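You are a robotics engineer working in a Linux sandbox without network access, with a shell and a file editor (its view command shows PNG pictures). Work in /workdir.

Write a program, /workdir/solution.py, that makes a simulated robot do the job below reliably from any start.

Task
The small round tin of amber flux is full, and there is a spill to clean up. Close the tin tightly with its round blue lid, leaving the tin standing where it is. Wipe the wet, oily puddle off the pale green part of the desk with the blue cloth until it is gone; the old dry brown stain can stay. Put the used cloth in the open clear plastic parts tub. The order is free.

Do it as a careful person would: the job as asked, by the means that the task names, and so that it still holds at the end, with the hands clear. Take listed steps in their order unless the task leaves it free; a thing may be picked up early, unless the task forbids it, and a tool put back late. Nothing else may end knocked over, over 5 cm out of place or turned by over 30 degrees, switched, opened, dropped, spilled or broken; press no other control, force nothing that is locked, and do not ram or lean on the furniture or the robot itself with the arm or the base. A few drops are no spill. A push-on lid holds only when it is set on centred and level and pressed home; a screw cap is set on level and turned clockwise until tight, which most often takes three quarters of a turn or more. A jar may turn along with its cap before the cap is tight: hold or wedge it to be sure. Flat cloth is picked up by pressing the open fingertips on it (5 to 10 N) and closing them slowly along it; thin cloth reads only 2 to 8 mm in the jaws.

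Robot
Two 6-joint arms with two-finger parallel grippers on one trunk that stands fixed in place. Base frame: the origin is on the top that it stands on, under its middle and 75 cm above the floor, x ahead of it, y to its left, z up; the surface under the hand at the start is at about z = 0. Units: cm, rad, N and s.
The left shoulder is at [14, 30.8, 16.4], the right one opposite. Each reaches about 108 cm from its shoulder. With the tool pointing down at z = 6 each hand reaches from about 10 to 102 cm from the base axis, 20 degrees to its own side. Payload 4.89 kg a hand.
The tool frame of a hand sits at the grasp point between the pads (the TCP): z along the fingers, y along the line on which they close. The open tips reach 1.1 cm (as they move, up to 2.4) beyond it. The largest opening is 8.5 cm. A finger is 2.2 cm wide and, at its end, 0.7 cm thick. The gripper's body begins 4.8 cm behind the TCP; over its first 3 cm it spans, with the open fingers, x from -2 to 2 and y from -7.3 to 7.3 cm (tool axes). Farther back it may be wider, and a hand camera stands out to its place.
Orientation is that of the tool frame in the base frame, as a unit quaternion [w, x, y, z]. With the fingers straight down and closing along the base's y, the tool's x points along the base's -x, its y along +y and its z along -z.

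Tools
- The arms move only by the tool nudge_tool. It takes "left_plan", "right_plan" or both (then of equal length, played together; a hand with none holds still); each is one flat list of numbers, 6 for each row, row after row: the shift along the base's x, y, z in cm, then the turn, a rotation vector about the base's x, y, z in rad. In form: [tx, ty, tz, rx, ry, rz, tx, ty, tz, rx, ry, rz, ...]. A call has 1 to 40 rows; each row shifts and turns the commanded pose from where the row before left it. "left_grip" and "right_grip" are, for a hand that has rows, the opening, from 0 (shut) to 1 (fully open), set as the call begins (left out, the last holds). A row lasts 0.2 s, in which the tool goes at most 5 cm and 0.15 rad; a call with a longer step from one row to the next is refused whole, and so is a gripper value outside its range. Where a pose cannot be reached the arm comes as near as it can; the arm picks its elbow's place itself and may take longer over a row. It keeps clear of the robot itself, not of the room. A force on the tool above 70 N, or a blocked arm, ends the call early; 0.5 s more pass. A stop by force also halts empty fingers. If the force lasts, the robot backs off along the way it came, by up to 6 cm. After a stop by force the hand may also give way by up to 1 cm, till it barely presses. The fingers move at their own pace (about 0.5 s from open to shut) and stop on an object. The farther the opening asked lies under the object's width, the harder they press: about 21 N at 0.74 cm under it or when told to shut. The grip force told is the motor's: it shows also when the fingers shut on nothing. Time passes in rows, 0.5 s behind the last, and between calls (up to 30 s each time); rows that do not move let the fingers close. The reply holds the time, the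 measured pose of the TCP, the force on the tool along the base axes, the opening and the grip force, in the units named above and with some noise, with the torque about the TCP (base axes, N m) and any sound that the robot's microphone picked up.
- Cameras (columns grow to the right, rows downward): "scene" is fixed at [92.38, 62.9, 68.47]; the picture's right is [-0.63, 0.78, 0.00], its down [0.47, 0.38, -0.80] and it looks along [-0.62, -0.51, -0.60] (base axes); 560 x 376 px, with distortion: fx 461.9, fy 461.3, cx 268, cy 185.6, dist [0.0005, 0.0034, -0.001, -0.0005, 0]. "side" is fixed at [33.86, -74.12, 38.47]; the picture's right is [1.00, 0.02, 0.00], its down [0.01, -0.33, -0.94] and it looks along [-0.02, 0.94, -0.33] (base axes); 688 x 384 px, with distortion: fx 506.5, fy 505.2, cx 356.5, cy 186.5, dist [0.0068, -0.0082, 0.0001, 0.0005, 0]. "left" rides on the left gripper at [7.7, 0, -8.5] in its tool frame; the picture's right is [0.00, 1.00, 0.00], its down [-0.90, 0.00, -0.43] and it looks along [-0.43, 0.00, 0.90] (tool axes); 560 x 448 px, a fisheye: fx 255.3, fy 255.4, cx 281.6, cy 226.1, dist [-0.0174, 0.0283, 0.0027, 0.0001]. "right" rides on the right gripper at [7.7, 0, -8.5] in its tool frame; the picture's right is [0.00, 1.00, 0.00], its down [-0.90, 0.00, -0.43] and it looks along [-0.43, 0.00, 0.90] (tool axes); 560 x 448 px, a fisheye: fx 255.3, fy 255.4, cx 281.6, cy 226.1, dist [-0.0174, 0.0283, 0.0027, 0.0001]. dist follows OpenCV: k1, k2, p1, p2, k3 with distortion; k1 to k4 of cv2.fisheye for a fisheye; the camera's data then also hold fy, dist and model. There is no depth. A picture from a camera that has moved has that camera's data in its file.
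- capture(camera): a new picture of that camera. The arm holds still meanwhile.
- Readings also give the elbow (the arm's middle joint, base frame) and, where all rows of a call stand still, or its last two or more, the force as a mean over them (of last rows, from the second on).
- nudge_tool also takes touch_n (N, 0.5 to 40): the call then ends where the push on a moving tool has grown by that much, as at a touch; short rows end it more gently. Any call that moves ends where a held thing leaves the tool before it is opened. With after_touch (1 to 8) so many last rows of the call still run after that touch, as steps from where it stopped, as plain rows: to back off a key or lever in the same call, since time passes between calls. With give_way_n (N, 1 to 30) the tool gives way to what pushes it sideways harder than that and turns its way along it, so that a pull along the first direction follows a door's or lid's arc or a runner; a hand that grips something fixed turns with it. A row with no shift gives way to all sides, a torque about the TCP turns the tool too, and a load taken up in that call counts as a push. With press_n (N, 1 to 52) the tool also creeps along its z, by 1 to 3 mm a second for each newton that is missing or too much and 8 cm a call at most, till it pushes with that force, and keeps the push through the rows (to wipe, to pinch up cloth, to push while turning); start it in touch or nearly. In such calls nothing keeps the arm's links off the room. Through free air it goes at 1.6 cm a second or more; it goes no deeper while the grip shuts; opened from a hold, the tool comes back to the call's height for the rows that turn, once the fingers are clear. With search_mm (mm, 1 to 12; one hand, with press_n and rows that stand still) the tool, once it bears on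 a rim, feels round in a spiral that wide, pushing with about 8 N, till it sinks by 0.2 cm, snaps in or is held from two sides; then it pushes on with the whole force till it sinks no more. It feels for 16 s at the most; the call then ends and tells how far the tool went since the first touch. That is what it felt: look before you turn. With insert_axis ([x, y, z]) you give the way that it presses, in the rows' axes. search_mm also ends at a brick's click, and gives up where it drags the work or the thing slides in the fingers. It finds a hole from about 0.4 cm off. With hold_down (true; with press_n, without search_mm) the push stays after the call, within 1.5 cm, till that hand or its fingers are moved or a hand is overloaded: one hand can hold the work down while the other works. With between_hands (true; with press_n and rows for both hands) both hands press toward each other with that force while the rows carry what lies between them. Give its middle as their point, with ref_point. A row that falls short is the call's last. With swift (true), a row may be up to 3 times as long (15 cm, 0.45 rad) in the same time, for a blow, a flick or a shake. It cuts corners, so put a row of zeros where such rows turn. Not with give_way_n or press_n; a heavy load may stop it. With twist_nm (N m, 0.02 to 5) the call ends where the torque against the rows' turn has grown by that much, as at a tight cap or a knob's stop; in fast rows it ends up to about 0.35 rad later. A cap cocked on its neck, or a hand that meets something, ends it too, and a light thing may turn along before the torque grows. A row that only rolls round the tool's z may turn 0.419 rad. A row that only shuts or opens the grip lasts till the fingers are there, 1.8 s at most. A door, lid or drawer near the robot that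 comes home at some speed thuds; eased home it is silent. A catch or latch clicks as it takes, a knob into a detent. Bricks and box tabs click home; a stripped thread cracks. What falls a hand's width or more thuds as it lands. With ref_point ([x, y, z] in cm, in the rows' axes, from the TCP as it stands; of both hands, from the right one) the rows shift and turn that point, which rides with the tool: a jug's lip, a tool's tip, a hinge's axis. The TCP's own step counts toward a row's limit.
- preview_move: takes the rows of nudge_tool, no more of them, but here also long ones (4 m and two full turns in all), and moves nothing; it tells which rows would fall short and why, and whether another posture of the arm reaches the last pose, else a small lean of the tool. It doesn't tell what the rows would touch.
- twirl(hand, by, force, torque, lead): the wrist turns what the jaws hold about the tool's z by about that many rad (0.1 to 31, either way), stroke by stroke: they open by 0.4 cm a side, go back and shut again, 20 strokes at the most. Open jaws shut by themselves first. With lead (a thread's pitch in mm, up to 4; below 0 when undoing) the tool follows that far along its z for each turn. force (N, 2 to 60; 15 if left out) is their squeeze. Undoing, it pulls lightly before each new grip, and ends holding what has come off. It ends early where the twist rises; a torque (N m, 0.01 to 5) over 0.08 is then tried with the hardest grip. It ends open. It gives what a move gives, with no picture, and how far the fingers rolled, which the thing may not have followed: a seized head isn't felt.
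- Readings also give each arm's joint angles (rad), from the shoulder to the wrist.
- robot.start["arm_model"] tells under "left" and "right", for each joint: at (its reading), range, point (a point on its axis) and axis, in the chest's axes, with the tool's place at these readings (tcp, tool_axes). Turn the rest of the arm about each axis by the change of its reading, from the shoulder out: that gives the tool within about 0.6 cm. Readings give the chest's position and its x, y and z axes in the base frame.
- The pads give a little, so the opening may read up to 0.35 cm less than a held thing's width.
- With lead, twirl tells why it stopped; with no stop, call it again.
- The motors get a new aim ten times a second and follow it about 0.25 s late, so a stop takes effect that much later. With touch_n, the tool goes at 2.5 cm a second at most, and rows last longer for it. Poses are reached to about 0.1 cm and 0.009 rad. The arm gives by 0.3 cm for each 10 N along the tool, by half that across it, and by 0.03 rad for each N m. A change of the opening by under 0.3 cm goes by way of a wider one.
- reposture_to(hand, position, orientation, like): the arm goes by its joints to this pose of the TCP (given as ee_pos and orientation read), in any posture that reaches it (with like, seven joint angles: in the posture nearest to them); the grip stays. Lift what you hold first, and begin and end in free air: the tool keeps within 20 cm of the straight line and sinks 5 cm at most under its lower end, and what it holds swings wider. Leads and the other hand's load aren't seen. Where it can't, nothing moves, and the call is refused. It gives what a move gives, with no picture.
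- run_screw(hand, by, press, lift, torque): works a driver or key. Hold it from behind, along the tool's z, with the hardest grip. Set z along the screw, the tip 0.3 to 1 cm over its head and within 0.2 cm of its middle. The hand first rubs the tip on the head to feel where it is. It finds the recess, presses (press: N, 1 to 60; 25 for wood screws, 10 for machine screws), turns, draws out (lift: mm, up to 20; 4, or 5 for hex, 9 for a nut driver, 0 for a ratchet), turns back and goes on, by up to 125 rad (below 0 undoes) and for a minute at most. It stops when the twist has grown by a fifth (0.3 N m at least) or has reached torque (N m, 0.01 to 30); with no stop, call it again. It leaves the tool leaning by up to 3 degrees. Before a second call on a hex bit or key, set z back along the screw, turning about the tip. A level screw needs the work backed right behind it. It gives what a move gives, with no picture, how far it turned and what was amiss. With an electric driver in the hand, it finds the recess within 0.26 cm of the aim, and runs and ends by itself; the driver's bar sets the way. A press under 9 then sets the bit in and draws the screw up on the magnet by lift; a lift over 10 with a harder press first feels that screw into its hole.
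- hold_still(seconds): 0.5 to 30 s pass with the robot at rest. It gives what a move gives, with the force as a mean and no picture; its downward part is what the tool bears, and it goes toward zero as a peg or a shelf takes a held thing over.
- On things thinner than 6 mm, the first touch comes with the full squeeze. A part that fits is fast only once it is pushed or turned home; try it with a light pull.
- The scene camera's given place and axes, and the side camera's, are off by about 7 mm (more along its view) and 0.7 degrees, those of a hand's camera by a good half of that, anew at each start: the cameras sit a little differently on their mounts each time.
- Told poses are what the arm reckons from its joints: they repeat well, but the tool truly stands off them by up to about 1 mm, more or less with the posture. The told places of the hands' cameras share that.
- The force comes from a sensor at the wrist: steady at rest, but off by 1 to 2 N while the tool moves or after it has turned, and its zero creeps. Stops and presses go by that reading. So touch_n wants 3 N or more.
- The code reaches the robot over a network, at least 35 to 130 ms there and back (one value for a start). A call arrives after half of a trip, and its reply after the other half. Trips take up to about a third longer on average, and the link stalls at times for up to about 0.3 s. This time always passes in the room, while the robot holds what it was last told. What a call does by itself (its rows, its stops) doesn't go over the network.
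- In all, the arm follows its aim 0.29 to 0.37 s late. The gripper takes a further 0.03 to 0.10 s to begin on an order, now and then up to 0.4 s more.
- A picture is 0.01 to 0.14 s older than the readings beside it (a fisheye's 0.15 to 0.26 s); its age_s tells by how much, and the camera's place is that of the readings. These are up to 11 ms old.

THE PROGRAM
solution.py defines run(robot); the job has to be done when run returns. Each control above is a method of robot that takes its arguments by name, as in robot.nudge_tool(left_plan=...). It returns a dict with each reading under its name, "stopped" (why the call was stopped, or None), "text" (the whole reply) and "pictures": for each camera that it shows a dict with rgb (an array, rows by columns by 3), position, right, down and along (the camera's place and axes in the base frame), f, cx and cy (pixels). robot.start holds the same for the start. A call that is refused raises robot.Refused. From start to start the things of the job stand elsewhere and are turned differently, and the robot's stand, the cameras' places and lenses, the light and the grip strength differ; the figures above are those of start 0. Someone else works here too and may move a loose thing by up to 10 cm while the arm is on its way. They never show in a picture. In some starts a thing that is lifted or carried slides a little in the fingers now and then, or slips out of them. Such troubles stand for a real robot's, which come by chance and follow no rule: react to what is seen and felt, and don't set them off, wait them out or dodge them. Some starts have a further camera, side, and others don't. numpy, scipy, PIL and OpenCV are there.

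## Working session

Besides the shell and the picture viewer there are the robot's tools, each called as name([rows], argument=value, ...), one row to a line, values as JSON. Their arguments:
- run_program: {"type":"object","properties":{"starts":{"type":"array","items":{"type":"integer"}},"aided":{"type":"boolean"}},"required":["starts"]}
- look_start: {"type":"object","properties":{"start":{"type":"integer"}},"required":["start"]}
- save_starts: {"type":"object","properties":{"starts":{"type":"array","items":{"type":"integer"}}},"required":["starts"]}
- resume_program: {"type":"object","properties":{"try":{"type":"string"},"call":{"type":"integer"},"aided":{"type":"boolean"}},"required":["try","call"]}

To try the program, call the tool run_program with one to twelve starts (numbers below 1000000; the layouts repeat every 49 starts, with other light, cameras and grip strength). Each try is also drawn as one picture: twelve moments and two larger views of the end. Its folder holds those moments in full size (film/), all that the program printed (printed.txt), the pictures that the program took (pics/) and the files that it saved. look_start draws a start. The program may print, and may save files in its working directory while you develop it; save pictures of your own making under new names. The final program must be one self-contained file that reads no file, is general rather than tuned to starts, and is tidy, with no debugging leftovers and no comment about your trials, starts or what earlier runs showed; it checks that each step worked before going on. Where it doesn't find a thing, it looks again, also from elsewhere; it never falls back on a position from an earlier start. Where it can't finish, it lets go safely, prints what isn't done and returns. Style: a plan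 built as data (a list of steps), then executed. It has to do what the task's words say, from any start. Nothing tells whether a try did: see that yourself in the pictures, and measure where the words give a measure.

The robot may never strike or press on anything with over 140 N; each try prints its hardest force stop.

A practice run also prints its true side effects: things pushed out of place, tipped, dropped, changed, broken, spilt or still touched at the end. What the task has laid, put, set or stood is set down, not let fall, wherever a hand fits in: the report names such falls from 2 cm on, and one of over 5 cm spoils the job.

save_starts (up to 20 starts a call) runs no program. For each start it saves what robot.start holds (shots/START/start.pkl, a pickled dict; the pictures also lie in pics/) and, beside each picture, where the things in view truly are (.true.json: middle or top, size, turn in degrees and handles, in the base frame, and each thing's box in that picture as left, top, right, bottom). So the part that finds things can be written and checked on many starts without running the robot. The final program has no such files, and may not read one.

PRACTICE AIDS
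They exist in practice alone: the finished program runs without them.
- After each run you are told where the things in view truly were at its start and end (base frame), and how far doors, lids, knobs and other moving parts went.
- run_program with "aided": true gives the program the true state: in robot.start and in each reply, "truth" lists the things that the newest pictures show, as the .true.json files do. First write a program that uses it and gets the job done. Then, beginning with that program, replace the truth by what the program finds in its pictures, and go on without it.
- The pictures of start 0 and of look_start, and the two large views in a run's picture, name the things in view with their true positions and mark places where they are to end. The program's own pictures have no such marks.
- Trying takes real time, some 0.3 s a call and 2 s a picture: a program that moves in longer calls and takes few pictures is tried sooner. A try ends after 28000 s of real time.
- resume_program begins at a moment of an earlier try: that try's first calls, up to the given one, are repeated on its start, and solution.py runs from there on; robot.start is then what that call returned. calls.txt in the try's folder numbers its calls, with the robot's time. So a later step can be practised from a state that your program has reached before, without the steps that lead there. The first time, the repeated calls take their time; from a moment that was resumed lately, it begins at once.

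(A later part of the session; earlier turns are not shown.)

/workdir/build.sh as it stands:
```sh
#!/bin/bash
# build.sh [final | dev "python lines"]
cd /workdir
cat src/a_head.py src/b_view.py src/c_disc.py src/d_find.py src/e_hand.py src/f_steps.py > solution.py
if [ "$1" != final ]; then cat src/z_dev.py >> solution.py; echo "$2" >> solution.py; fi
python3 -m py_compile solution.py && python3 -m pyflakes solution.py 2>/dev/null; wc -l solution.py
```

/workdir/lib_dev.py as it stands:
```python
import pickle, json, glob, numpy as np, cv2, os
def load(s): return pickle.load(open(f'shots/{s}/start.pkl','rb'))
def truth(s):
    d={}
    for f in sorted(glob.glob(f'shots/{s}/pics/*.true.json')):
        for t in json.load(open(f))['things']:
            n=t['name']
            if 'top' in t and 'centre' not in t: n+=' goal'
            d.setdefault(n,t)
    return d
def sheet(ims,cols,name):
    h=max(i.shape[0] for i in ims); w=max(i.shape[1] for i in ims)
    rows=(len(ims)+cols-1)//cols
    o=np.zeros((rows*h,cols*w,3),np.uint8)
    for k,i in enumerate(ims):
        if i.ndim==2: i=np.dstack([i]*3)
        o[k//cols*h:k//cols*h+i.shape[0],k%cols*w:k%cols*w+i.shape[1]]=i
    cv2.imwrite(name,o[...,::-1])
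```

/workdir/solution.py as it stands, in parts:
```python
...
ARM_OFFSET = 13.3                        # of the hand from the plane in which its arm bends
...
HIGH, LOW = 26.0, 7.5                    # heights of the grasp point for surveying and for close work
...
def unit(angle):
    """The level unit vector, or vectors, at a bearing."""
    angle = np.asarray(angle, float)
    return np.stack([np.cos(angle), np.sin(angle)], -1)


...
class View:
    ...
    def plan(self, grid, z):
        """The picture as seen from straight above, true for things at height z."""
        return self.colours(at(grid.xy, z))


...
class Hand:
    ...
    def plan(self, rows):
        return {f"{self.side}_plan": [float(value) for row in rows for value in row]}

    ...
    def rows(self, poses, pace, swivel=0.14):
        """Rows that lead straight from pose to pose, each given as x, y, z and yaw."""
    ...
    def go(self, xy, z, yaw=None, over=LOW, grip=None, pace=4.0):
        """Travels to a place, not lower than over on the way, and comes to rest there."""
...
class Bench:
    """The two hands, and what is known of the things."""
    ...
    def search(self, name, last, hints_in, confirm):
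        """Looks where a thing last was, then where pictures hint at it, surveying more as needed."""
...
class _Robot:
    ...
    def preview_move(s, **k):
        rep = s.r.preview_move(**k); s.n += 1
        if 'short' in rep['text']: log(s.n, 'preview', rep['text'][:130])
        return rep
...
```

run_program(starts=[4,12,21,29,3,5], aided=true)

```text
start 4: the program ran to its end; ended at 201 s after 291 calls; force stops 0; side effects: none; picture: runs/014_start4/film.png
truly, at the start (base frame, cm): flux tin middle [19.9, 27.2, 0.9], turned 77.0 degrees; microfibre cloth middle [50.7, 45.2, 0.3], its own corners [[61.8, 35.2, 0.3], [61.0, 55.6, 0.3], [40.4, 54.8, 0.3], [41.2, 34.4, 0.4]], 100% lying open; clear parts tub top [46.8, -13.9, 1.6], turned 125.0 degrees; soldering iron button middle [35.4, -1.8, 4.4], slid to -0.0 (shut 0.0, open 0.1); black pen middle [50.7, 4.0, 0.8], turned 55.0 degrees; cordless soldering iron middle [35.4, 0.0, 3.4], turned 90.0 degrees; pink plastic hook middle [46.4, -3.8, 0.7], turned -120.0 degrees; white power bank middle [57.9, 6.5, 1.3], turned 34.0 degrees; flux tin lid middle [50.0, 15.0, 0.3], turned 90.0 degrees; pink pull tab middle [45.3, -9.8, 1.8], turned -144.0 degrees; soldering iron stand middle [35.4, -2.8, 2.0], turned 90.0 degrees; spare slide switch middle [52.8, -10.2, 2.0], turned 33.0 degrees; clear parts tub middle [46.9, -13.8, 4.1], turned 125.0 degrees; precision screwdriver middle [55.8, -9.4, 0.9], turned 61.0 degrees; patterned trimmer body middle [46.6, -14.1, 2.7], turned -169.0 degrees; black plastic cap middle [61.7, -3.7, 0.9], turned 45.0 degrees
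truly, at the end (base frame, cm): flux tin middle [19.9, 27.2, 0.9], turned 77.0 degrees; microfibre cloth middle [50.7, 45.2, 0.3], its own corners [[61.8, 35.2, 0.3], [61.0, 55.6, 0.3], [40.4, 54.8, 0.3], [41.2, 34.4, 0.4]], 100% lying open; clear parts tub top [46.8, -13.9, 1.6], turned 125.0 degrees; battery cell middle [25.5, 20.4, 0.9], turned 180.0 degrees; charger button middle [30.8, 32.0, 2.5], slid to -0.0 (shut 0.0, open 0.1); cell charger middle [32.0, 29.0, 1.9], turned -90.0 degrees; battery cell middle [25.5, 16.2, 0.9], turned 180.0 degrees; spare cell tray middle [25.5, 16.0, 0.5], turned 90.0 degrees; cell charger spring contact middle [33.7, 31.2, 3.0], slid to -0.06 (shut -0.1, open 0.2); battery cell middle [25.5, 12.0, 0.9], turned 180.0 degrees; cell charger cord middle [28.4, 43.5, 0.7]; cell charger plug middle [27.5, 52.7, 5.6], turned 0.0 degrees; brass wool pot middle [28.4, 3.2, 1.6], turned 90.0 degrees; soldering iron button middle [35.4, -1.8, 4.4], slid to -0.0 (shut 0.0, open 0.1); flux brush middle [21.8, -5.3, 0.4], turned -92.0 degrees; flux tin lid middle [50.0, 15.0, 0.3], turned 90.0 degrees
truly, parts that move: soldering iron button slides from 0 (shut) to 1 (open) mm: -0 at the start, -0 to -0 on the way, -0 at the end; charger button slides from 0 (shut) to 1 (open) mm: -0 at the start, -0 to -0 on the way, -0 at the end; cell charger spring contact slides from -1 (shut) to 2 (open) mm: -0.6 at the start, -0.6 to -0.6 on the way, -0.6 at the end
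study_tin: no clear way to the tin was found
study_tin: no clear way to the tin was found
study_tin: no clear way to the tin was found
study_tin: no clear way to the tin was found
study_tin: no clear way to the tin was found
study_tin: no clear way to the tin was found
NOT DONE: close the tin

start 12: the program ran to its end; ended at 101 s after 64 calls; force stops 0; side effects: none; picture: runs/014_start12/film.png
truly, at the start (base frame, cm): flux tin middle [18.6, 21.0, 0.9], turned 83.0 degrees; microfibre cloth middle [45.7, 40.2, 0.3], its own corners [[56.8, 30.2, 0.3], [56.0, 50.6, 0.3], [35.4, 49.8, 0.3], [36.2, 29.4, 0.4]], 100% lying open; clear parts tub top [41.8, -18.9, 1.6], turned 125.0 degrees; black pen middle [45.7, -1.0, 0.8], turned 55.0 degrees; white power bank middle [52.9, 1.5, 1.3], turned 34.0 degrees; soldering iron button middle [30.4, -6.8, 4.4], slid to -0.0 (shut 0.0, open 0.1); pink plastic hook middle [41.4, -8.8, 0.7], turned -120.0 degrees; flux tin lid middle [45.0, 10.0, 0.3], turned 90.0 degrees; black plastic cap middle [56.7, -8.7, 0.9], turned 45.0 degrees; spare slide switch middle [47.8, -15.2, 2.0], turned 33.0 degrees; cordless soldering iron middle [30.4, -5.0, 3.4], turned 90.0 degrees; precision screwdriver middle [50.8, -14.4, 0.9], turned 61.0 degrees; pink pull tab middle [40.3, -14.8, 1.8], turned -144.0 degrees; clear parts tub middle [41.9, -18.8, 4.1], turned 125.0 degrees; patterned trimmer body middle [41.6, -19.1, 2.7], turned -169.0 degrees; cell charger plug middle [22.5, 47.7, 5.6], turned 0.0 degrees
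truly, at the end (base frame, cm): flux tin middle [18.6, 21.1, 0.9], turned 83.0 degrees; microfibre cloth middle [45.7, 40.2, 0.3], its own corners [[56.8, 30.2, 0.3], [56.0, 50.6, 0.3], [35.4, 49.8, 0.3], [36.2, 29.4, 0.4]], 100% lying open; clear parts tub top [41.8, -18.9, 1.6], turned 125.0 degrees; flux tin lid middle [18.6, 21.1, 1.6], turned 75.0 degrees; battery cell middle [20.5, 15.4, 0.9], turned 180.0 degrees; charger button middle [25.8, 27.0, 2.5], slid to -0.0 (shut 0.0, open 0.1); cell charger middle [27.0, 24.0, 1.9], turned -90.0 degrees; battery cell middle [20.5, 11.2, 0.9], turned 180.0 degrees; spare cell tray middle [20.5, 11.0, 0.5], turned 90.0 degrees; battery cell middle [20.5, 7.0, 0.9], turned 180.0 degrees; cell charger cord middle [23.4, 38.5, 0.7]; brass wool pot middle [23.4, -1.8, 1.6], turned 90.0 degrees; cell charger plug middle [22.5, 47.7, 5.6], turned 0.0 degrees; soldering iron button middle [30.4, -6.8, 4.4], slid to -0.0 (shut 0.0, open 0.1); cordless soldering iron middle [30.4, -5.0, 3.4], turned 90.0 degrees; soldering iron stand middle [30.4, -7.8, 2.0], turned 90.0 degrees
truly, parts that move: soldering iron button slides from 0 (shut) to 1 (open) mm: -0 at the start, -0 to -0 on the way, -0 at the end; charger button slides from 0 (shut) to 1 (open) mm: -0 at the start, -0 to -0 on the way, -0 at the end; cell charger spring contact slides from -1 (shut) to 2 (open) mm: -0.6 at the start, -0.6 to -0.6 on the way, -0.6 at the end
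done: close the tin

start 21: the program ran to its end; ended at 347 s after 245 calls; force stops 1, the hardest at 70 N; side effects: flux/cap is still touched; picture: runs/014_start21/film.png
truly, at the start (base frame, cm): flux tin middle [35.2, 22.9, 0.9], turned 4.0 degrees; microfibre cloth middle [45.7, 40.2, 0.3], its own corners [[56.8, 30.2, 0.3], [56.0, 50.6, 0.3], [35.4, 49.8, 0.3], [36.2, 29.4, 0.4]], 100% lying open; clear parts tub top [41.8, -18.9, 1.6], turned 125.0 degrees; white power bank middle [52.9, 1.5, 1.3], turned 34.0 degrees; black pen middle [45.7, -1.0, 0.8], turned 55.0 degrees; flux tin lid middle [45.0, 10.0, 0.3], turned 90.0 degrees; pink plastic hook middle [41.4, -8.8, 0.7], turned -120.0 degrees; soldering iron button middle [30.4, -6.8, 4.4], slid to -0.0 (shut 0.0, open 0.1); black plastic cap middle [56.7, -8.7, 0.9], turned 45.0 degrees; spare slide switch middle [47.8, -15.2, 2.0], turned 33.0 degrees; cordless soldering iron middle [30.4, -5.0, 3.4], turned 90.0 degrees; precision screwdriver middle [50.8, -14.4, 0.9], turned 61.0 degrees; pink pull tab middle [40.3, -14.8, 1.8], turned -144.0 degrees; clear parts tub middle [41.9, -18.8, 4.1], turned 125.0 degrees; soldering iron stand middle [30.4, -7.8, 2.0], turned 90.0 degrees; patterned trimmer body middle [41.6, -19.1, 2.7], turned -169.0 degrees
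truly, at the end (base frame, cm): flux tin middle [35.3, 20.9, 0.8], turned 8.0 degrees; microfibre cloth middle [45.7, 40.2, 0.3], its own corners [[56.8, 30.2, 0.3], [56.0, 50.6, 0.3], [35.4, 49.8, 0.3], [36.2, 29.4, 0.4]], 100% lying open; clear parts tub top [41.8, -18.9, 1.6], turned 125.0 degrees; flux tin lid middle [35.3, 20.9, 1.5], turned 94.0 degrees; cell charger spring contact middle [28.7, 26.2, 3.0], slid to -0.06 (shut -0.1, open 0.2); cell charger middle [27.0, 24.0, 1.9], turned -90.0 degrees; charger button middle [25.8, 27.0, 2.5], slid to -0.0 (shut 0.0, open 0.1); battery cell middle [20.5, 15.4, 0.9], turned 180.0 degrees; battery cell middle [20.5, 11.2, 0.9], turned 180.0 degrees; spare cell tray middle [20.5, 11.0, 0.5], turned 90.0 degrees; battery cell middle [20.5, 7.0, 0.9], turned 180.0 degrees; cell charger cord middle [23.4, 38.5, 0.7]; black pen middle [45.7, -1.0, 0.8], turned 55.0 degrees; brass wool pot middle [23.4, -1.8, 1.6], turned 90.0 degrees; white power bank middle [52.9, 1.5, 1.3], turned 34.0 degrees; soldering iron button middle [30.4, -6.8, 4.4], slid to -0.0 (shut 0.0, open 0.1)
truly, parts that move: soldering iron button slides from 0 (shut) to 1 (open) mm: -0 at the start, -0 to -0 on the way, -0 at the end; vise wing screw turns from 5160 (shut) to -2160 (open) degrees: -0 at the start, -0 to -0 on the way, -0 at the end; curved tweezers leg turns from 0 (shut) to 3 (open) degrees: -0 at the start, -0 to -0 on the way, -0 at the end; vise jaw slides from -9 (shut) to 22 (open) mm: -0 at the start, -0 to -0 on the way, -0 at the end; trimmer power button slides from 0 (shut) to 1 (open) mm: -0 at the start, -0 to -0 on the way, -0 at the end; cell charger spring contact slides from -1 (shut) to 2 (open) mm: -0.6 at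 the start, -0.6 to -0.6 on the way, -0.6 at the end; charger button slides from 0 (shut) to 1 (open) mm: -0 at the start, -0 to -0 on the way, -0 at the end; slide switch knob slides from 0 (shut) to 3 (open) mm: -0 at the start, -0 to -0 on the way, -0 at the end
press_lid: the left hand did not arrive: out of reach
free_lid: the lid is not squarely in the fingers
find_tin: the tin was not found
free_lid: the lid is not squarely in the fingers
find_tin: the tin was not found
free_lid: the lid is not squarely in the fingers
find_tin: the tin was not found
free_lid: the lid is not squarely in the fingers
find_tin: the tin was not found
free_lid: the lid is not squarely in the fingers
find_tin: the tin was not found
free_lid: the lid is not squarely in the fingers
NOT DONE: close the tin

start 29: the program ran to its end; ended at 449 s after 371 calls; force stops 0; side effects: none; picture: runs/014_start29/film.png
truly, at the start (base frame, cm): flux tin middle [14.8, 27.0, 0.9], turned -113.0 degrees; microfibre cloth middle [45.7, 45.2, 0.3], its own corners [[56.8, 35.2, 0.3], [56.0, 55.6, 0.3], [35.4, 54.8, 0.3], [36.2, 34.4, 0.4]], 100% lying open; clear parts tub top [41.8, -13.9, 1.6], turned 125.0 degrees; cell charger plug middle [22.5, 52.7, 5.6], turned 0.0 degrees; black pen middle [45.7, 4.0, 0.8], turned 55.0 degrees; white power bank middle [52.9, 6.5, 1.3], turned 34.0 degrees; pink plastic hook middle [41.4, -3.8, 0.7], turned -120.0 degrees; spare slide switch middle [47.8, -10.2, 2.0], turned 33.0 degrees; soldering iron button middle [30.4, -1.8, 4.4], slid to -0.0 (shut 0.0, open 0.1); black plastic cap middle [56.7, -3.7, 0.9], turned 45.0 degrees; precision screwdriver middle [50.8, -9.4, 0.9], turned 61.0 degrees; pink pull tab middle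 [40.3, -9.8, 1.8], turned -144.0 degrees; flux tin lid middle [45.0, 15.0, 0.3], turned 90.0 degrees; clear parts tub middle [41.9, -13.8, 4.1], turned 125.0 degrees; cordless soldering iron middle [30.4, 0.0, 3.4], turned 90.0 degrees; patterned trimmer body middle [41.6, -14.1, 2.7], turned -169.0 degrees
truly, at the end (base frame, cm): flux tin middle [14.8, 27.0, 0.9], turned -113.0 degrees; microfibre cloth middle [45.7, 45.2, 0.3], its own corners [[56.8, 35.2, 0.3], [56.0, 55.6, 0.3], [35.4, 54.8, 0.3], [36.2, 34.4, 0.4]], 100% lying open; clear parts tub top [41.8, -13.9, 1.6], turned 125.0 degrees; battery cell middle [20.5, 20.4, 0.9], turned 180.0 degrees; charger button middle [25.8, 32.0, 2.5], slid to -0.0 (shut 0.0, open 0.1); cell charger middle [27.0, 29.0, 1.9], turned -90.0 degrees; battery cell middle [20.5, 16.2, 0.9], turned 180.0 degrees; spare cell tray middle [20.5, 16.0, 0.5], turned 90.0 degrees; cell charger spring contact middle [28.7, 31.2, 3.0], slid to -0.06 (shut -0.1, open 0.2); battery cell middle [20.5, 12.0, 0.9], turned 180.0 degrees; cell charger cord middle [23.4, 43.5, 0.7]; cell charger plug middle [22.5, 52.7, 5.6], turned 0.0 degrees; brass wool pot middle [23.4, 3.2, 1.6], turned 90.0 degrees; flux tin lid middle [38.5, 18.3, 0.3], turned 75.0 degrees; flux brush middle [16.8, -5.3, 0.4], turned -92.0 degrees; cordless soldering iron middle [30.4, 0.0, 3.4], turned 90.0 degrees
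truly, parts that move: soldering iron button slides from 0 (shut) to 1 (open) mm: -0 at the start, -0 to -0 on the way, -0 at the end; charger button slides from 0 (shut) to 1 (open) mm: -0 at the start, -0 to -0 on the way, -0 at the end; cell charger spring contact slides from -1 (shut) to 2 (open) mm: -0.6 at the start, -0.6 to -0.6 on the way, -0.6 at the end; slide switch knob slides from 0 (shut) to 3 (open) mm: -0 at the start, -0 to -0 on the way, -0 at the end; power bank button slides from 0 (shut) to 1 (open) mm: -0 at the start, -0 to -0 on the way, -0 at the end
study_tin: no clear way to the tin was found
aim_lid: the right hand did not arrive: out of reach
aim_lid: the lid slipped out of the fingers
aim_lid: the right hand did not arrive: out of reach
aim_lid: the right hand did not arrive: out of reach
aim_lid: the lid slipped out of the fingers
NOT DONE: close the tin

start 3: the program ran to its end; ended at 335 s after 240 calls; force stops 0; side effects: none; picture: runs/014_start3/film.png
truly, at the start (base frame, cm): flux tin middle [56.1, 12.7, 0.9], turned -80.0 degrees; microfibre cloth middle [45.7, 40.2, 0.3], its own corners [[56.8, 30.2, 0.3], [56.0, 50.6, 0.3], [35.4, 49.8, 0.3], [36.2, 29.4, 0.4]], 100% lying open; clear parts tub top [41.8, -18.9, 1.6], turned 125.0 degrees; black plastic cap middle [56.7, -8.7, 0.9], turned 45.0 degrees; spare slide switch middle [47.8, -15.2, 2.0], turned 33.0 degrees; precision screwdriver middle [50.8, -14.4, 0.9], turned 61.0 degrees; white power bank middle [52.9, 1.5, 1.3], turned 34.0 degrees; clear parts tub middle [41.9, -18.8, 4.1], turned 125.0 degrees; black pen middle [45.7, -1.0, 0.8], turned 55.0 degrees; patterned trimmer body middle [41.6, -19.1, 2.7], turned -169.0 degrees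; trimmer cover middle [54.4, -22.6, 1.0], turned 57.0 degrees; pink pull tab middle [40.3, -14.8, 1.8], turned -144.0 degrees; pink plastic hook middle [41.4, -8.8, 0.7], turned -120.0 degrees; trimmer power button middle [52.9, -25.1, 1.0], slid to -0.0 (shut 0.0, open 0.1); black trimmer stand middle [40.5, -24.4, 3.1], turned 125.0 degrees; wire nippers handle middle [41.4, -24.1, 0.8], turned to 0.0 degrees (shut -10.0, open 0.0)
truly, at the end (base frame, cm): flux tin middle [56.1, 12.7, 0.9], turned -79.0 degrees; microfibre cloth middle [45.7, 40.2, 0.3], its own corners [[56.8, 30.2, 0.3], [56.0, 50.6, 0.3], [35.4, 49.8, 0.3], [36.2, 29.4, 0.4]], 100% lying open; clear parts tub top [41.8, -18.9, 1.6], turned 125.0 degrees; flux tin lid middle [54.4, 12.6, 1.8], turned 88.0 degrees; power bank button middle [56.1, 3.7, 2.3], slid to -0.0 (shut 0.0, open 0.1); white power bank middle [52.9, 1.5, 1.3], turned 34.0 degrees; black pen middle [45.7, -1.0, 0.8], turned 55.0 degrees; black plastic cap middle [56.7, -8.7, 0.9], turned 45.0 degrees; pink plastic hook middle [41.4, -8.8, 0.7], turned -120.0 degrees; precision screwdriver middle [50.8, -14.4, 0.9], turned 61.0 degrees; spare slide switch middle [47.8, -15.2, 2.0], turned 33.0 degrees; battery cell middle [55.8, -31.9, 1.1], turned 101.0 degrees; cell charger middle [27.0, 24.0, 1.9], turned -90.0 degrees; circuit board middle [56.2, -32.2, 1.1], turned 101.0 degrees; vise wing screw middle [46.5, -41.5, 4.2], turned to -0.0 degrees (shut 5160.0, open -2160.0); pink pull tab middle [40.3, -14.8, 1.8], turned -144.0 degrees
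truly, parts that move: trimmer power button slides from 0 (shut) to 1 (open) mm: -0 at the start, -0 to -0 on the way, -0 at the end; wire nippers handle turns from -10 (shut) to 0 (open) degrees: 0 at the start, 0 to 0 on the way, 0 at the end; vise wing screw turns from 5160 (shut) to -2160 (open) degrees: -0 at the start, -0 to -0 on the way, -0 at the end; curved tweezers leg turns from 0 (shut) to 3 (open) degrees: -0 at the start, -0 to -0 on the way, -0 at the end; vise jaw slides from -9 (shut) to 22 (open) mm: -0 at the start, -0 to -0 on the way, -0 at the end; soldering iron button slides from 0 (shut) to 1 (open) mm: -0 at the start, -0 to -0 on the way, -0 at the end; cell charger spring contact slides from -1 (shut) to 2 (open) mm: -0.6 at the start, -0.6 to -0.6 on the way, -0.6 at the end; power bank button slides from 0 (shut) to 1 (open) mm: -0 at the start, -0 to -0 on the way, -0 at the end
set_lid: the lid met something on its way to the tin
free_lid: the lid slipped out of the fingers
find_tin: the tin was not found
free_lid: the lid has moved
find_tin: the tin was not found
free_lid: the lid has moved
find_tin: the tin was not found
free_lid: the lid has moved
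find_tin: the tin was not found
free_lid: the lid has moved
find_tin: the tin was not found
free_lid: the lid has moved
NOT DONE: close the tin

start 5: the program ran to its end; ended at 158 s after 116 calls; force stops 0; side effects: none; picture: runs/014_start5/film.png
truly, at the start (base frame, cm): flux tin middle [35.9, 15.1, 0.9], turned 57.0 degrees; microfibre cloth middle [50.7, 45.2, 0.3], its own corners [[61.8, 35.2, 0.3], [61.0, 55.6, 0.3], [40.4, 54.8, 0.3], [41.2, 34.4, 0.4]], 100% lying open; clear parts tub top [46.8, -13.9, 1.6], turned 125.0 degrees; spare slide switch middle [52.8, -10.2, 2.0], turned 33.0 degrees; precision screwdriver middle [55.8, -9.4, 0.9], turned 61.0 degrees; black plastic cap middle [61.7, -3.7, 0.9], turned 45.0 degrees; clear parts tub middle [46.9, -13.8, 4.1], turned 125.0 degrees; trimmer cover middle [59.4, -17.6, 1.0], turned 57.0 degrees; patterned trimmer body middle [46.6, -14.1, 2.7], turned -169.0 degrees; trimmer power button middle [57.9, -20.1, 1.0], slid to -0.0 (shut 0.0, open 0.1); pink pull tab middle [45.3, -9.8, 1.8], turned -144.0 degrees; white power bank middle [57.9, 6.5, 1.3], turned 34.0 degrees; pink plastic hook middle [46.4, -3.8, 0.7], turned -120.0 degrees; black pen middle [50.7, 4.0, 0.8], turned 55.0 degrees; black trimmer stand middle [45.5, -19.4, 3.1], turned 125.0 degrees; wire nippers handle middle [46.4, -19.1, 0.8], turned to 0.0 degrees (shut -10.0, open 0.0)
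truly, at the end (base frame, cm): flux tin middle [36.0, 15.1, 0.9], turned 57.0 degrees; microfibre cloth middle [50.7, 45.2, 0.3], its own corners [[61.8, 35.2, 0.3], [61.0, 55.6, 0.3], [40.4, 54.8, 0.3], [41.2, 34.4, 0.4]], 100% lying open; clear parts tub top [46.8, -13.9, 1.6], turned 125.0 degrees; flux tin lid middle [36.0, 15.1, 1.6], turned 99.0 degrees; battery cell middle [25.5, 16.2, 0.9], turned 180.0 degrees; battery cell middle [25.5, 12.0, 0.9], turned 180.0 degrees; spare cell tray middle [25.5, 16.0, 0.5], turned 90.0 degrees; battery cell middle [25.5, 20.4, 0.9], turned 180.0 degrees; brass wool pot middle [28.4, 3.2, 1.6], turned 90.0 degrees; cell charger middle [32.0, 29.0, 1.9], turned -90.0 degrees; cell charger spring contact middle [33.7, 31.2, 3.0], slid to -0.06 (shut -0.1, open 0.2); soldering iron button middle [35.4, -1.8, 4.4], slid to -0.0 (shut 0.0, open 0.1); cordless soldering iron middle [35.4, 0.0, 3.4], turned 90.0 degrees; charger button middle [30.8, 32.0, 2.5], slid to -0.0 (shut 0.0, open 0.1); soldering iron stand middle [35.4, -2.8, 2.0], turned 90.0 degrees; black pen middle [50.7, 4.0, 0.8], turned 55.0 degrees
truly, parts that move: trimmer power button slides from 0 (shut) to 1 (open) mm: -0 at the start, -0 to -0 on the way, -0 at the end; wire nippers handle turns from -10 (shut) to 0 (open) degrees: 0 at the start, 0 to 0 on the way, 0 at the end; vise wing screw turns from 5160 (shut) to -2160 (open) degrees: -0 at the start, -0 to -0 on the way, -0 at the end; vise jaw slides from -9 (shut) to 22 (open) mm: -0 at the start, -0 to -0 on the way, -0 at the end; circuit board spring contact slides from -1 (shut) to 2 (open) mm: -0.3 at the start, -0.3 to -0.3 on the way, -0.3 at the end; curved tweezers leg turns from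 0 (shut) to 3 (open) degrees: -0 at the start, -0 to -0 on the way, -0 at the end; cell charger spring contact slides from -1 (shut) to 2 (open) mm: -0.6 at the start, -0.6 to -0.6 on the way, -0.6 at the end; soldering iron button slides from 0 (shut) to 1 (open) mm: -0 at the start, -0 to -0 on the way, -0 at the end
aim_lid: the lid slipped out of the fingers
done: close the tin
```

```bash
cd /workdir; echo "### 21"; sed -n '/== set_lid/,/== find_tin/p' runs/014_start21/log.txt | head -48 | cut -c1-200; echo "### 3";  sed -n '/== aim_lid/,/== find_tin/p' runs/014_start3/log.txt | head -36 | cut -c1-200
```

```text
### 21
== set_lid
    GOAL [35.06 22.92  3.85] tin [35.16 22.89  1.7 ] yaw 0.0 0.0
51 66.1 l 7  [35.16, 22.97, 7.54] F [0.2, -0.5, -0.1] w 5.12 31.0  
      TRUE flux tin lid [35.2, 22.9, 5.8] 0
52 69.0 l 11 {'touch_n': 4} [35.05, 22.87, 4.24] F [-0.2, -0.1, 0.0] w 5.12 30.8  
      TRUE flux tin lid [35.1, 22.9, 2.5] 1
53 70.3 l 3 {'touch_n': 4} [35.04, 22.86, 4.13] F [-0.2, 0.2, 0.0] w 5.12 30.6  
      TRUE flux tin lid [35.1, 22.9, 2.4] 1
54 72.4 l 11 {'touch_n': 4} [35.0, 22.94, 3.77] F [0.0, 0.1, 0.1] w 5.12 30.5 stopped in row 8 (left hand): the force on the tool changed by as much 
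      TRUE flux tin lid [35.0, 22.9, 2.1] 0
55 75.4 l 12 {'press_n': 7} [35.04, 22.92, 3.72] F [0.1, 0.1, 6.6] w 5.12 30.8  
      TRUE flux tin [35.2, 22.9, 0.8] 0
      TRUE flux tin lid [35.1, 22.9, 2.0] 1
56 77.5 l 4 {'left_grip': 0.78} [35.04, 22.92, 3.74] F [0.1, 0.1, 0.2] w 6.69 0.2  
      TRUE flux tin [35.2, 22.9, 0.9] 0
      TRUE flux tin lid [35.0, 22.9, 2.0] 9
57 80.0 l 9  [35.02, 22.95, 5.49] F [0.0, -0.3, -0.1] w 6.72 0.0  
== press_lid
58 81.8 l 4 {'left_grip': 0.3} [35.01, 22.94, 5.48] F [-0.2, -0.2, 0.0] w 2.53 0.0  
59 83.9 l 11 {'touch_n': 4} [35.14, 22.91, 4.69] F [0.5, 0.1, 1.5] w 2.53 0.0 stopped in row 8 (left hand): the force on the tool changed by as much 
      TRUE flux tin lid [35.1, 22.9, 2.0] 0
60 87.0 l 12 {'press_n': 28} [35.28, 22.86, 4.13] F [-0.8, 0.2, 27.4] w 2.62 2.8  ['heard: snap']
      TRUE flux tin [35.3, 22.9, 0.8] 0
      TRUE flux tin lid [35.3, 22.9, 1.5] 0
61 89.8 l 11  [35.08, 22.92, 6.48] F [0.4, -0.2, -0.3] w 2.53 0.2  
      TRUE flux tin [35.1, 22.9, 0.9] 0
      TRUE flux tin lid [35.1, 22.9, 1.6] 0
!! FAILED
== free_lid
62 91.5 l 4 {'left_grip': 0.78} [35.08, 22.92, 6.48] F [0.7, -0.3, -0.2] w 6.59 0.0  
63 93.6 l 7  [35.08, 22.9, 7.51] F [0.1, 0.1, 0.0] w 6.59 0.0  
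64 95.7 l 7 {'left_grip': 0.78} [35.15, 22.91, 7.52] F [-0.3, 0.0, -0.4] w 6.59 0.1  
65 capture left pic 16
66 97.8 l 7 {'left_grip': 0.78} [34.81, 22.88, 5.74] F [0.5, 0.0, 0.4] w 6.59 0.1  
67 capture left pic 17
68 100.4 l 9 {'touch_n': 4} [34.84, 22.85, 3.92] F [-0.2, -0.1, -0.3] w 6.59 0.0  
69 102.8 l 4 {'left_grip': 0.0} [34.87, 22.91, 4.19] F [-1.9, 0.2, 8.7] w 0.0 20.5  
      TRUE flux tin [35.2, 23.1, 0.8] 0
      TRUE flux tin lid [35.2, 23.1, 1.5] 0
70 capture left pic 18
    label_in_hand None
!! FAILED
== find_tin
### 3
== aim_lid
48 60.4 l 12  [45.02, 10.04, 7.53] F [0.0, 0.4, -0.3] w 5.12 28.6  
      TRUE flux tin lid [45.0, 10.1, 5.7] 0
49 63.5 l 12  [58.91, 12.76, 7.51] F [0.0, 0.1, 0.0] w 5.12 28.3  
      TRUE flux tin lid [58.9, 12.8, 5.7] 1
50 capture left pic 15
    label_in_hand ([0.07, 0.058, 1.496], np.float64(2.203))
== set_lid
    GOAL [56.14 12.67  3.92] tin [56.07 12.72  1.68] yaw 0.0 -3.0
51 66.0 l 8  [53.1, 12.65, 7.47] F [0.3, 0.2, -0.1] w 5.12 28.6  
      TRUE flux tin lid [53.1, 12.7, 5.7] 0
52 68.9 l 11 {'touch_n': 4} [53.11, 12.65, 4.26] F [-0.1, -0.1, -0.2] w 5.12 28.7  
      TRUE flux tin lid [53.1, 12.7, 2.5] 1
53 71.6 l 13 {'touch_n': 4} [55.27, 12.66, 4.79] F [-0.6, 0.4, 10.0] w 2.29 4.4 stopped in row 11 (left hand): the force on the tool changed by as muc 
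      TRUE flux tin [56.2, 12.7, 0.8] 0
      TRUE flux tin lid [54.6, 12.6, 2.0] 0
!! FAILED
== free_lid
54 73.0 l 12  [55.1, 12.68, 5.86] F [-0.1, 0.4, 0.1] w 0.0 0.1 stopped in row 4 (left hand): the held thing left the tool; the comman 
      TRUE flux tin [56.1, 12.7, 0.9] 0
      TRUE flux tin lid [54.4, 12.6, 1.8] 18
!! FAILED
== find_tin
```

```bash
cd /workdir; echo "### 4"; sed -n '/== study_tin/,/== free_lid/p' runs/014_start4/log.txt | head -28 | cut -c1-200; echo "### 29";  grep -n "" runs/014_start29/log.txt | sed -n '/== aim_lid/,/== free_lid/p' | head -24 | cut -c1-200; grep approaches runs/014_start29/log.txt | head -5
```

```text
### 4
== study_tin
8 15.6 r 4 {'right_grip': 0.78} [49.74, 15.03, 19.96] F [0.2, 0.2, -0.6] w 6.6 0.1  
10 20.6 r 20  [19.77, 27.05, 11.01] F [-0.1, -0.1, -1.2] w 6.6 0.2  
11 capture right pic 3
    calibrate (array([-0.  ,  0.05, -0.35]), [[20.01, 26.86, 1.66]], 0.01)
13 25.3 r 18  [19.99, 26.82, 11.02] F [-0.2, 0.8, 0.4] w 6.6 0.1  
14 capture right pic 4
    calibrate (array([ 0.28,  0.25, -0.29]), [[19.95, 27.25, 1.66]], 0.007)
16 28.8 r 12  [19.92, 27.24, 10.98] F [-0.2, 0.3, -0.2] w 6.6 0.1  
17 capture right pic 5
    calibrate (array([ 0.28,  0.25, -0.34]), [[19.94, 27.25, 1.66]], 0.022)
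    approaches [(60, 0.0), (45, 0.0), (75, 0.0), (-90, 0.0), (90, 0.0)]
20 preview right hand would fall short: row 3, 4 (row 3: the arm would meet the other arm; short by 4.1 cm and 0.96 rad; no clear posture rea
23 preview right hand would fall short: row 3, 4 (row 3: the arm would meet the other arm; short by 4.0 cm and 0.698 rad; no clear posture re
26 preview right hand would fall short: row 3, 4 (row 3: the arm would meet the other arm; short by 4.1 cm and 1.204 rad; no clear posture re
27 preview right hand would fall short: row 3, 4 (row 3: the arm would meet the other arm; short by 1.3 cm and 0.611 rad; no clear posture re
30 preview right hand would fall short: row 3, 4 (row 3: the arm would meet the other arm; short by 4.2 cm and 1.466 rad; no clear posture re
33 preview right hand would fall short: row 3, 4 (row 3: the arm would meet the other arm; short by 3.8 cm and 0.454 rad; no clear posture re
36 preview right hand would fall short: row 3, 4 (row 3: the arm would meet the other arm; short by 3.8 cm and 0.454 rad; no clear posture re
37 preview right hand would fall short: row 3, 4 (row 3: the arm would meet the other arm; short by 0.9 cm and 0.349 rad; no clear posture re
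40 preview right hand would fall short: row 3, 4 (row 3: the arm would meet the other arm; short by 4.0 cm and 0.698 rad; no clear posture re
41 preview right hand would fall short: row 3, 4 (row 3: the arm would meet the other arm; short by 1.1 cm and 0.087 rad; another posture of 
44 preview right hand would fall short: row 3, 4 (row 3: the arm would meet the other arm; short by 3.1 cm and 0.192 rad; no clear posture re
45 preview right hand would fall short: row 3, 4 (row 3: the arm would meet the other arm; short by 1.3 cm and 0.105 rad; another posture of 
!! FAILED
== free_lid
== study_tin
56 48.0 r 4 {'right_grip': 0.78} [49.87, 14.84, 19.99] F [-0.1, 0.2, -0.2] w 6.6 0.1  
### 29
103:== aim_lid
104:115 105.9 r 12  [44.94, 15.04, 7.44] F [0.2, 0.2, -0.4] w 5.12 37.7  
105:      TRUE flux tin lid [45.0, 15.1, 5.7] 1
106:116 109.5 r 19  [21.26, 26.45, 7.49] F [0.1, 0.0, 1.2] w 5.08 37.0  ['right hand out of reach, approached as far as the arm can: row 14 (row 14: the arm would meet the other arm; short by 2.2 cm a
107:      TRUE flux tin lid [21.3, 26.5, 5.7] 0
108:!! FAILED
109:== free_lid
173:== aim_lid
174:178 188.1 r 12  [44.94, 15.18, 7.51] F [-0.2, 0.4, -0.3] w 0.0 30.4 stopped in row 12 (right hand): the held thing left the tool; the comm 
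175:      TRUE flux tin lid [45.1, 15.9, 0.3] 0
176:!! FAILED
177:== free_lid
238:== aim_lid
239:240 264.4 r 12  [45.03, 15.96, 7.47] F [0.1, 0.2, -0.6] w 5.08 37.3  
240:      TRUE flux tin lid [45.1, 16.0, 5.7] 0
241:241 267.9 r 19  [21.66, 26.45, 7.52] F [0.7, 0.1, 1.0] w 5.08 38.0  ['right hand out of reach, approached as far as the arm can: row 14 (row 14: the arm would meet the other arm; short by 2.3 cm a
242:      TRUE flux tin lid [21.7, 26.5, 5.8] 0
243:!! FAILED
244:== free_lid
308:== aim_lid
309:303 351.0 r 12  [45.0, 16.07, 7.48] F [0.2, 0.3, -0.4] w 5.08 37.1  
310:      TRUE flux tin lid [45.1, 16.1, 5.8] 1
311:304 354.6 r 19  [21.66, 26.48, 7.49] F [0.1, 0.2, 1.2] w 5.08 37.5  ['right hand out of reach, approached as far as the arm can: row 14 (row 14: the arm would meet the other arm; short by 2.3 cm a
312:      TRUE flux tin lid [21.6, 26.5, 5.4] 0
    approaches [(45, -3.0), (60, 0.0), (45, 0.0), (75, 0.0), (30, -3.0)]
    approaches [(45, -3.0), (60, 0.0), (45, 0.0), (30, -3.0), (75, 0.0)]
    approaches [(0, 0.0), (-15, 0.0), (15, 0.0), (-30, 0.0), (30, 0.0)]
    approaches [(45, -3.0), (60, 0.0), (45, 0.0), (30, -3.0), (75, 0.0)]
    approaches [(0, 0.0), (-15, 0.0), (15, 0.0), (-30, 0.0), (30, 0.0)]
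```

```bash
cd /workdir; cat > /tmp/exp3.py <<'EOF'
import re
def run(robot):
    b = Bench(robot); L, R = b.left, b.right
    f = open('map.txt', 'w')
    first = True
    for swing, stretch, h in ((90, 66, 30), (90, 85, 30), (100, 66, 30), (100, 85, 30), (100, 50, 30)):
        s = math.radians(swing)
        L.go(L.base + stretch * unit(s) + ARM_OFFSET * unit(s - math.pi / 2), h, 0.0, over=HIGH)
        if first: R.go((30, 12), 12, 0.0, over=12); first = False
        for z in (4, 7.5, 12.5):
            print('swing', swing, stretch, 'z', z, file=f)
            for yaw in (-90, -60, -30, 0, 30, 60, 90):
                out = []
                for x in (12, 15, 18, 21, 24, 27):
                    if z == 12.5 and stretch != 66: continue
                    y0 = math.radians(yaw)
                    poses = [np.r_[x, 16, z, y0], np.r_[x, 40, z, y0]]
                    t = robot.preview_move(**R.plan(R.rows(poses, 100, 3)))['text']
                    m = re.search(r'row (\d[^(]*)\(row (\d+): ([^;]*); short by ([\d.]+) cm', t)
                    out.append('  ok ' if not m else (f'{40 - float(m.group(4)):5.1f}' if m.group(2) == '3' else ' row' + m.group(2)))
                if out: print(f'{yaw:4d}', *out, file=f)
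        f.flush()
EOF
./build.sh final >/dev/null; cat /tmp/exp3.py >> solution.py
```

```text
(no output)
```

run_program(starts=[4], aided=true)

```text
start 4: the program crashed; ended at 24 s after 129 calls; force stops 0; side effects: none; picture: runs/015_start4/film.png
truly, at the start (base frame, cm): flux tin middle [19.9, 27.2, 0.9], turned 77.0 degrees; microfibre cloth middle [50.7, 45.2, 0.3], its own corners [[61.8, 35.2, 0.3], [61.0, 55.6, 0.3], [40.4, 54.8, 0.3], [41.2, 34.4, 0.4]], 100% lying open; clear parts tub top [46.8, -13.9, 1.6], turned 125.0 degrees; soldering iron button middle [35.4, -1.8, 4.4], slid to -0.0 (shut 0.0, open 0.1); black pen middle [50.7, 4.0, 0.8], turned 55.0 degrees; cordless soldering iron middle [35.4, 0.0, 3.4], turned 90.0 degrees; pink plastic hook middle [46.4, -3.8, 0.7], turned -120.0 degrees; white power bank middle [57.9, 6.5, 1.3], turned 34.0 degrees; flux tin lid middle [50.0, 15.0, 0.3], turned 90.0 degrees; pink pull tab middle [45.3, -9.8, 1.8], turned -144.0 degrees; soldering iron stand middle [35.4, -2.8, 2.0], turned 90.0 degrees; spare slide switch middle [52.8, -10.2, 2.0], turned 33.0 degrees; clear parts tub middle [46.9, -13.8, 4.1], turned 125.0 degrees; precision screwdriver middle [55.8, -9.4, 0.9], turned 61.0 degrees; patterned trimmer body middle [46.6, -14.1, 2.7], turned -169.0 degrees; black plastic cap middle [61.7, -3.7, 0.9], turned 45.0 degrees
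truly, at the end (base frame, cm): flux tin middle [19.9, 27.2, 0.9], turned 77.0 degrees; microfibre cloth middle [50.7, 45.2, 0.3], its own corners [[61.8, 35.2, 0.3], [61.0, 55.6, 0.3], [40.4, 54.8, 0.3], [41.2, 34.4, 0.4]], 100% lying open; clear parts tub top [46.8, -13.9, 1.6], turned 125.0 degrees; battery cell middle [25.5, 12.0, 0.9], turned 180.0 degrees; battery cell middle [25.5, 16.2, 0.9], turned 180.0 degrees; spare cell tray middle [25.5, 16.0, 0.5], turned 90.0 degrees; brass wool pot middle [28.4, 3.2, 1.6], turned 90.0 degrees; battery cell middle [25.5, 20.4, 0.9], turned 180.0 degrees; soldering iron button middle [35.4, -1.8, 4.4], slid to -0.0 (shut 0.0, open 0.1); cordless soldering iron middle [35.4, 0.0, 3.4], turned 90.0 degrees; soldering iron stand middle [35.4, -2.8, 2.0], turned 90.0 degrees; cell charger middle [32.0, 29.0, 1.9], turned -90.0 degrees; cell charger spring contact middle [33.7, 31.2, 3.0], slid to -0.06 (shut -0.1, open 0.2); flux brush middle [21.8, -5.3, 0.4], turned -92.0 degrees; charger button middle [30.8, 32.0, 2.5], slid to -0.0 (shut 0.0, open 0.1); flux tin lid middle [50.0, 15.0, 0.3], turned 90.0 degrees
truly, parts that move: soldering iron button slides from 0 (shut) to 1 (open) mm: -0 at the start, -0 to -0 on the way, -0 at the end; cell charger spring contact slides from -1 (shut) to 2 (open) mm: -0.6 at the start, -0.6 to -0.6 on the way, -0.6 at the end; charger button slides from 0 (shut) to 1 (open) mm: -0 at the start, -0 to -0 on the way, -0 at the end
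Traceback (most recent call last):
  File "solution.py", line 961, in run
    L.go(L.base + stretch * unit(s) + ARM_OFFSET * unit(s - math.pi / 2), h, 0.0, over=HIGH)
    ~~~~^^^^^^^^^^^^^^^^^^^^^^^^^^^^^^^^^^^^^^^^^^^^^^^^^^^^^^^^^^^^^^^^^^^^^^^^^^^^^^^^^^^^
  File "solution.py", line 510, in go
    raise Setback(f"the {self.side} hand did not arrive: {reply['stopped'] or 'out of reach'}")
<run_path>.Setback: the left hand did not arrive: out of reach
```

```bash
cd /workdir; cat runs/015*/map.txt
```

```text
swing 90 66 z 4
 -90  25.1  24.7  23.9  23.9  24.5  26.8
 -60  25.0  26.0  26.6  25.0  24.7  25.4
 -30  28.1  27.8  27.5  28.4  28.4  27.7
   0  25.7  28.0  27.2  27.1  27.8  30.2
  30  25.9  26.9  28.6  27.5  27.7  29.2
  60  27.8  28.0  28.1  28.6  29.5  29.8
  90  28.9  28.7  28.3  28.1  28.7  30.7
swing 90 66 z 7.5
 -90  24.4  25.0  24.2  24.2  24.8  27.1
 -60  24.5  25.3  26.9  25.3  25.0  25.7
 -30  28.4  27.1  26.9  27.8  28.4  28.0
   0  27.4  27.2  26.6  26.5  27.2  29.5
  30  27.4  28.7  28.0  26.9  27.1  28.4
  60  29.2  28.9  28.1  28.6  29.0  29.2
  90  28.6  28.7  28.3  28.1  28.7  30.7
swing 90 66 z 12.5
 -90  25.9  26.8  25.9  25.7  26.2  28.1
 -60  25.9  26.9  28.6  26.9  26.5  27.1
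 -30  28.1  26.8  26.6  27.7  29.9  29.3
   0  26.8  26.9  26.2  26.2  26.8  29.0
  30  26.8  28.0  27.7  26.6  26.8  28.0
  60  28.9  29.0  29.5  29.8  28.9  29.0
  90  29.2  30.2  29.5  29.5  29.9  31.6
```

```bash
cd /workdir; ls runs/015_start4/film runs/015_start4/pics | head -30; python3 - <<'EOF'
from lib_dev import *
for s in (4,12,29):
    T=truth(s)
    for n,t in T.items():
        if any(k in n for k in ('socket','plug','outlet','box','cord ')): print(s,n,t)
EOF
```

```text
runs/015_start4/film:
00_0s.png
01_0s.png
02_5s.png
03_5s.png
04_10s.png
05_10s.png
06_15s.png
07_15s.png
08_20s.png
09_20s.png
10_24s.png
11_24s.png

runs/015_start4/pics:
000_left.json
000_left.png
000_right.json
000_right.png
000_scene.json
000_scene.png
000_side.json
000_side.png
12 cell charger plug {'name': 'cell charger plug', 'centre': [22.5, 47.7, 5.6], 'size': [3.6, 4.0, 4.3], 'yaw': 0.0, 'tilt': 90, 'foot_top_z': [3.6, 7.6], 'box': [224, -26, 249, 8]}
29 cell charger plug {'name': 'cell charger plug', 'centre': [22.5, 52.7, 5.6], 'size': [3.6, 4.0, 4.3], 'yaw': 0.0, 'tilt': 90, 'foot_top_z': [3.6, 7.6], 'box': [184, 0, 215, 43]}
```

```bash
cd /workdir; python3 - <<'EOF'
from lib_dev import *
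import cv2
a=cv2.imread('runs/015_start4/film/10_24s.png')[...,::-1]; print(a.shape)
b=cv2.imread('runs/015_start4/pics/000_scene.png')[...,::-1]
c=cv2.imread('runs/015_start4/pics/000_side.png')[...,::-1]
d=cv2.imread('runs/015_start4/pics/000_left.png')[...,::-1]
sheet([a,b,c,d],2,'v/box.png')
EOF
```

```text
(400, 640, 3)
```

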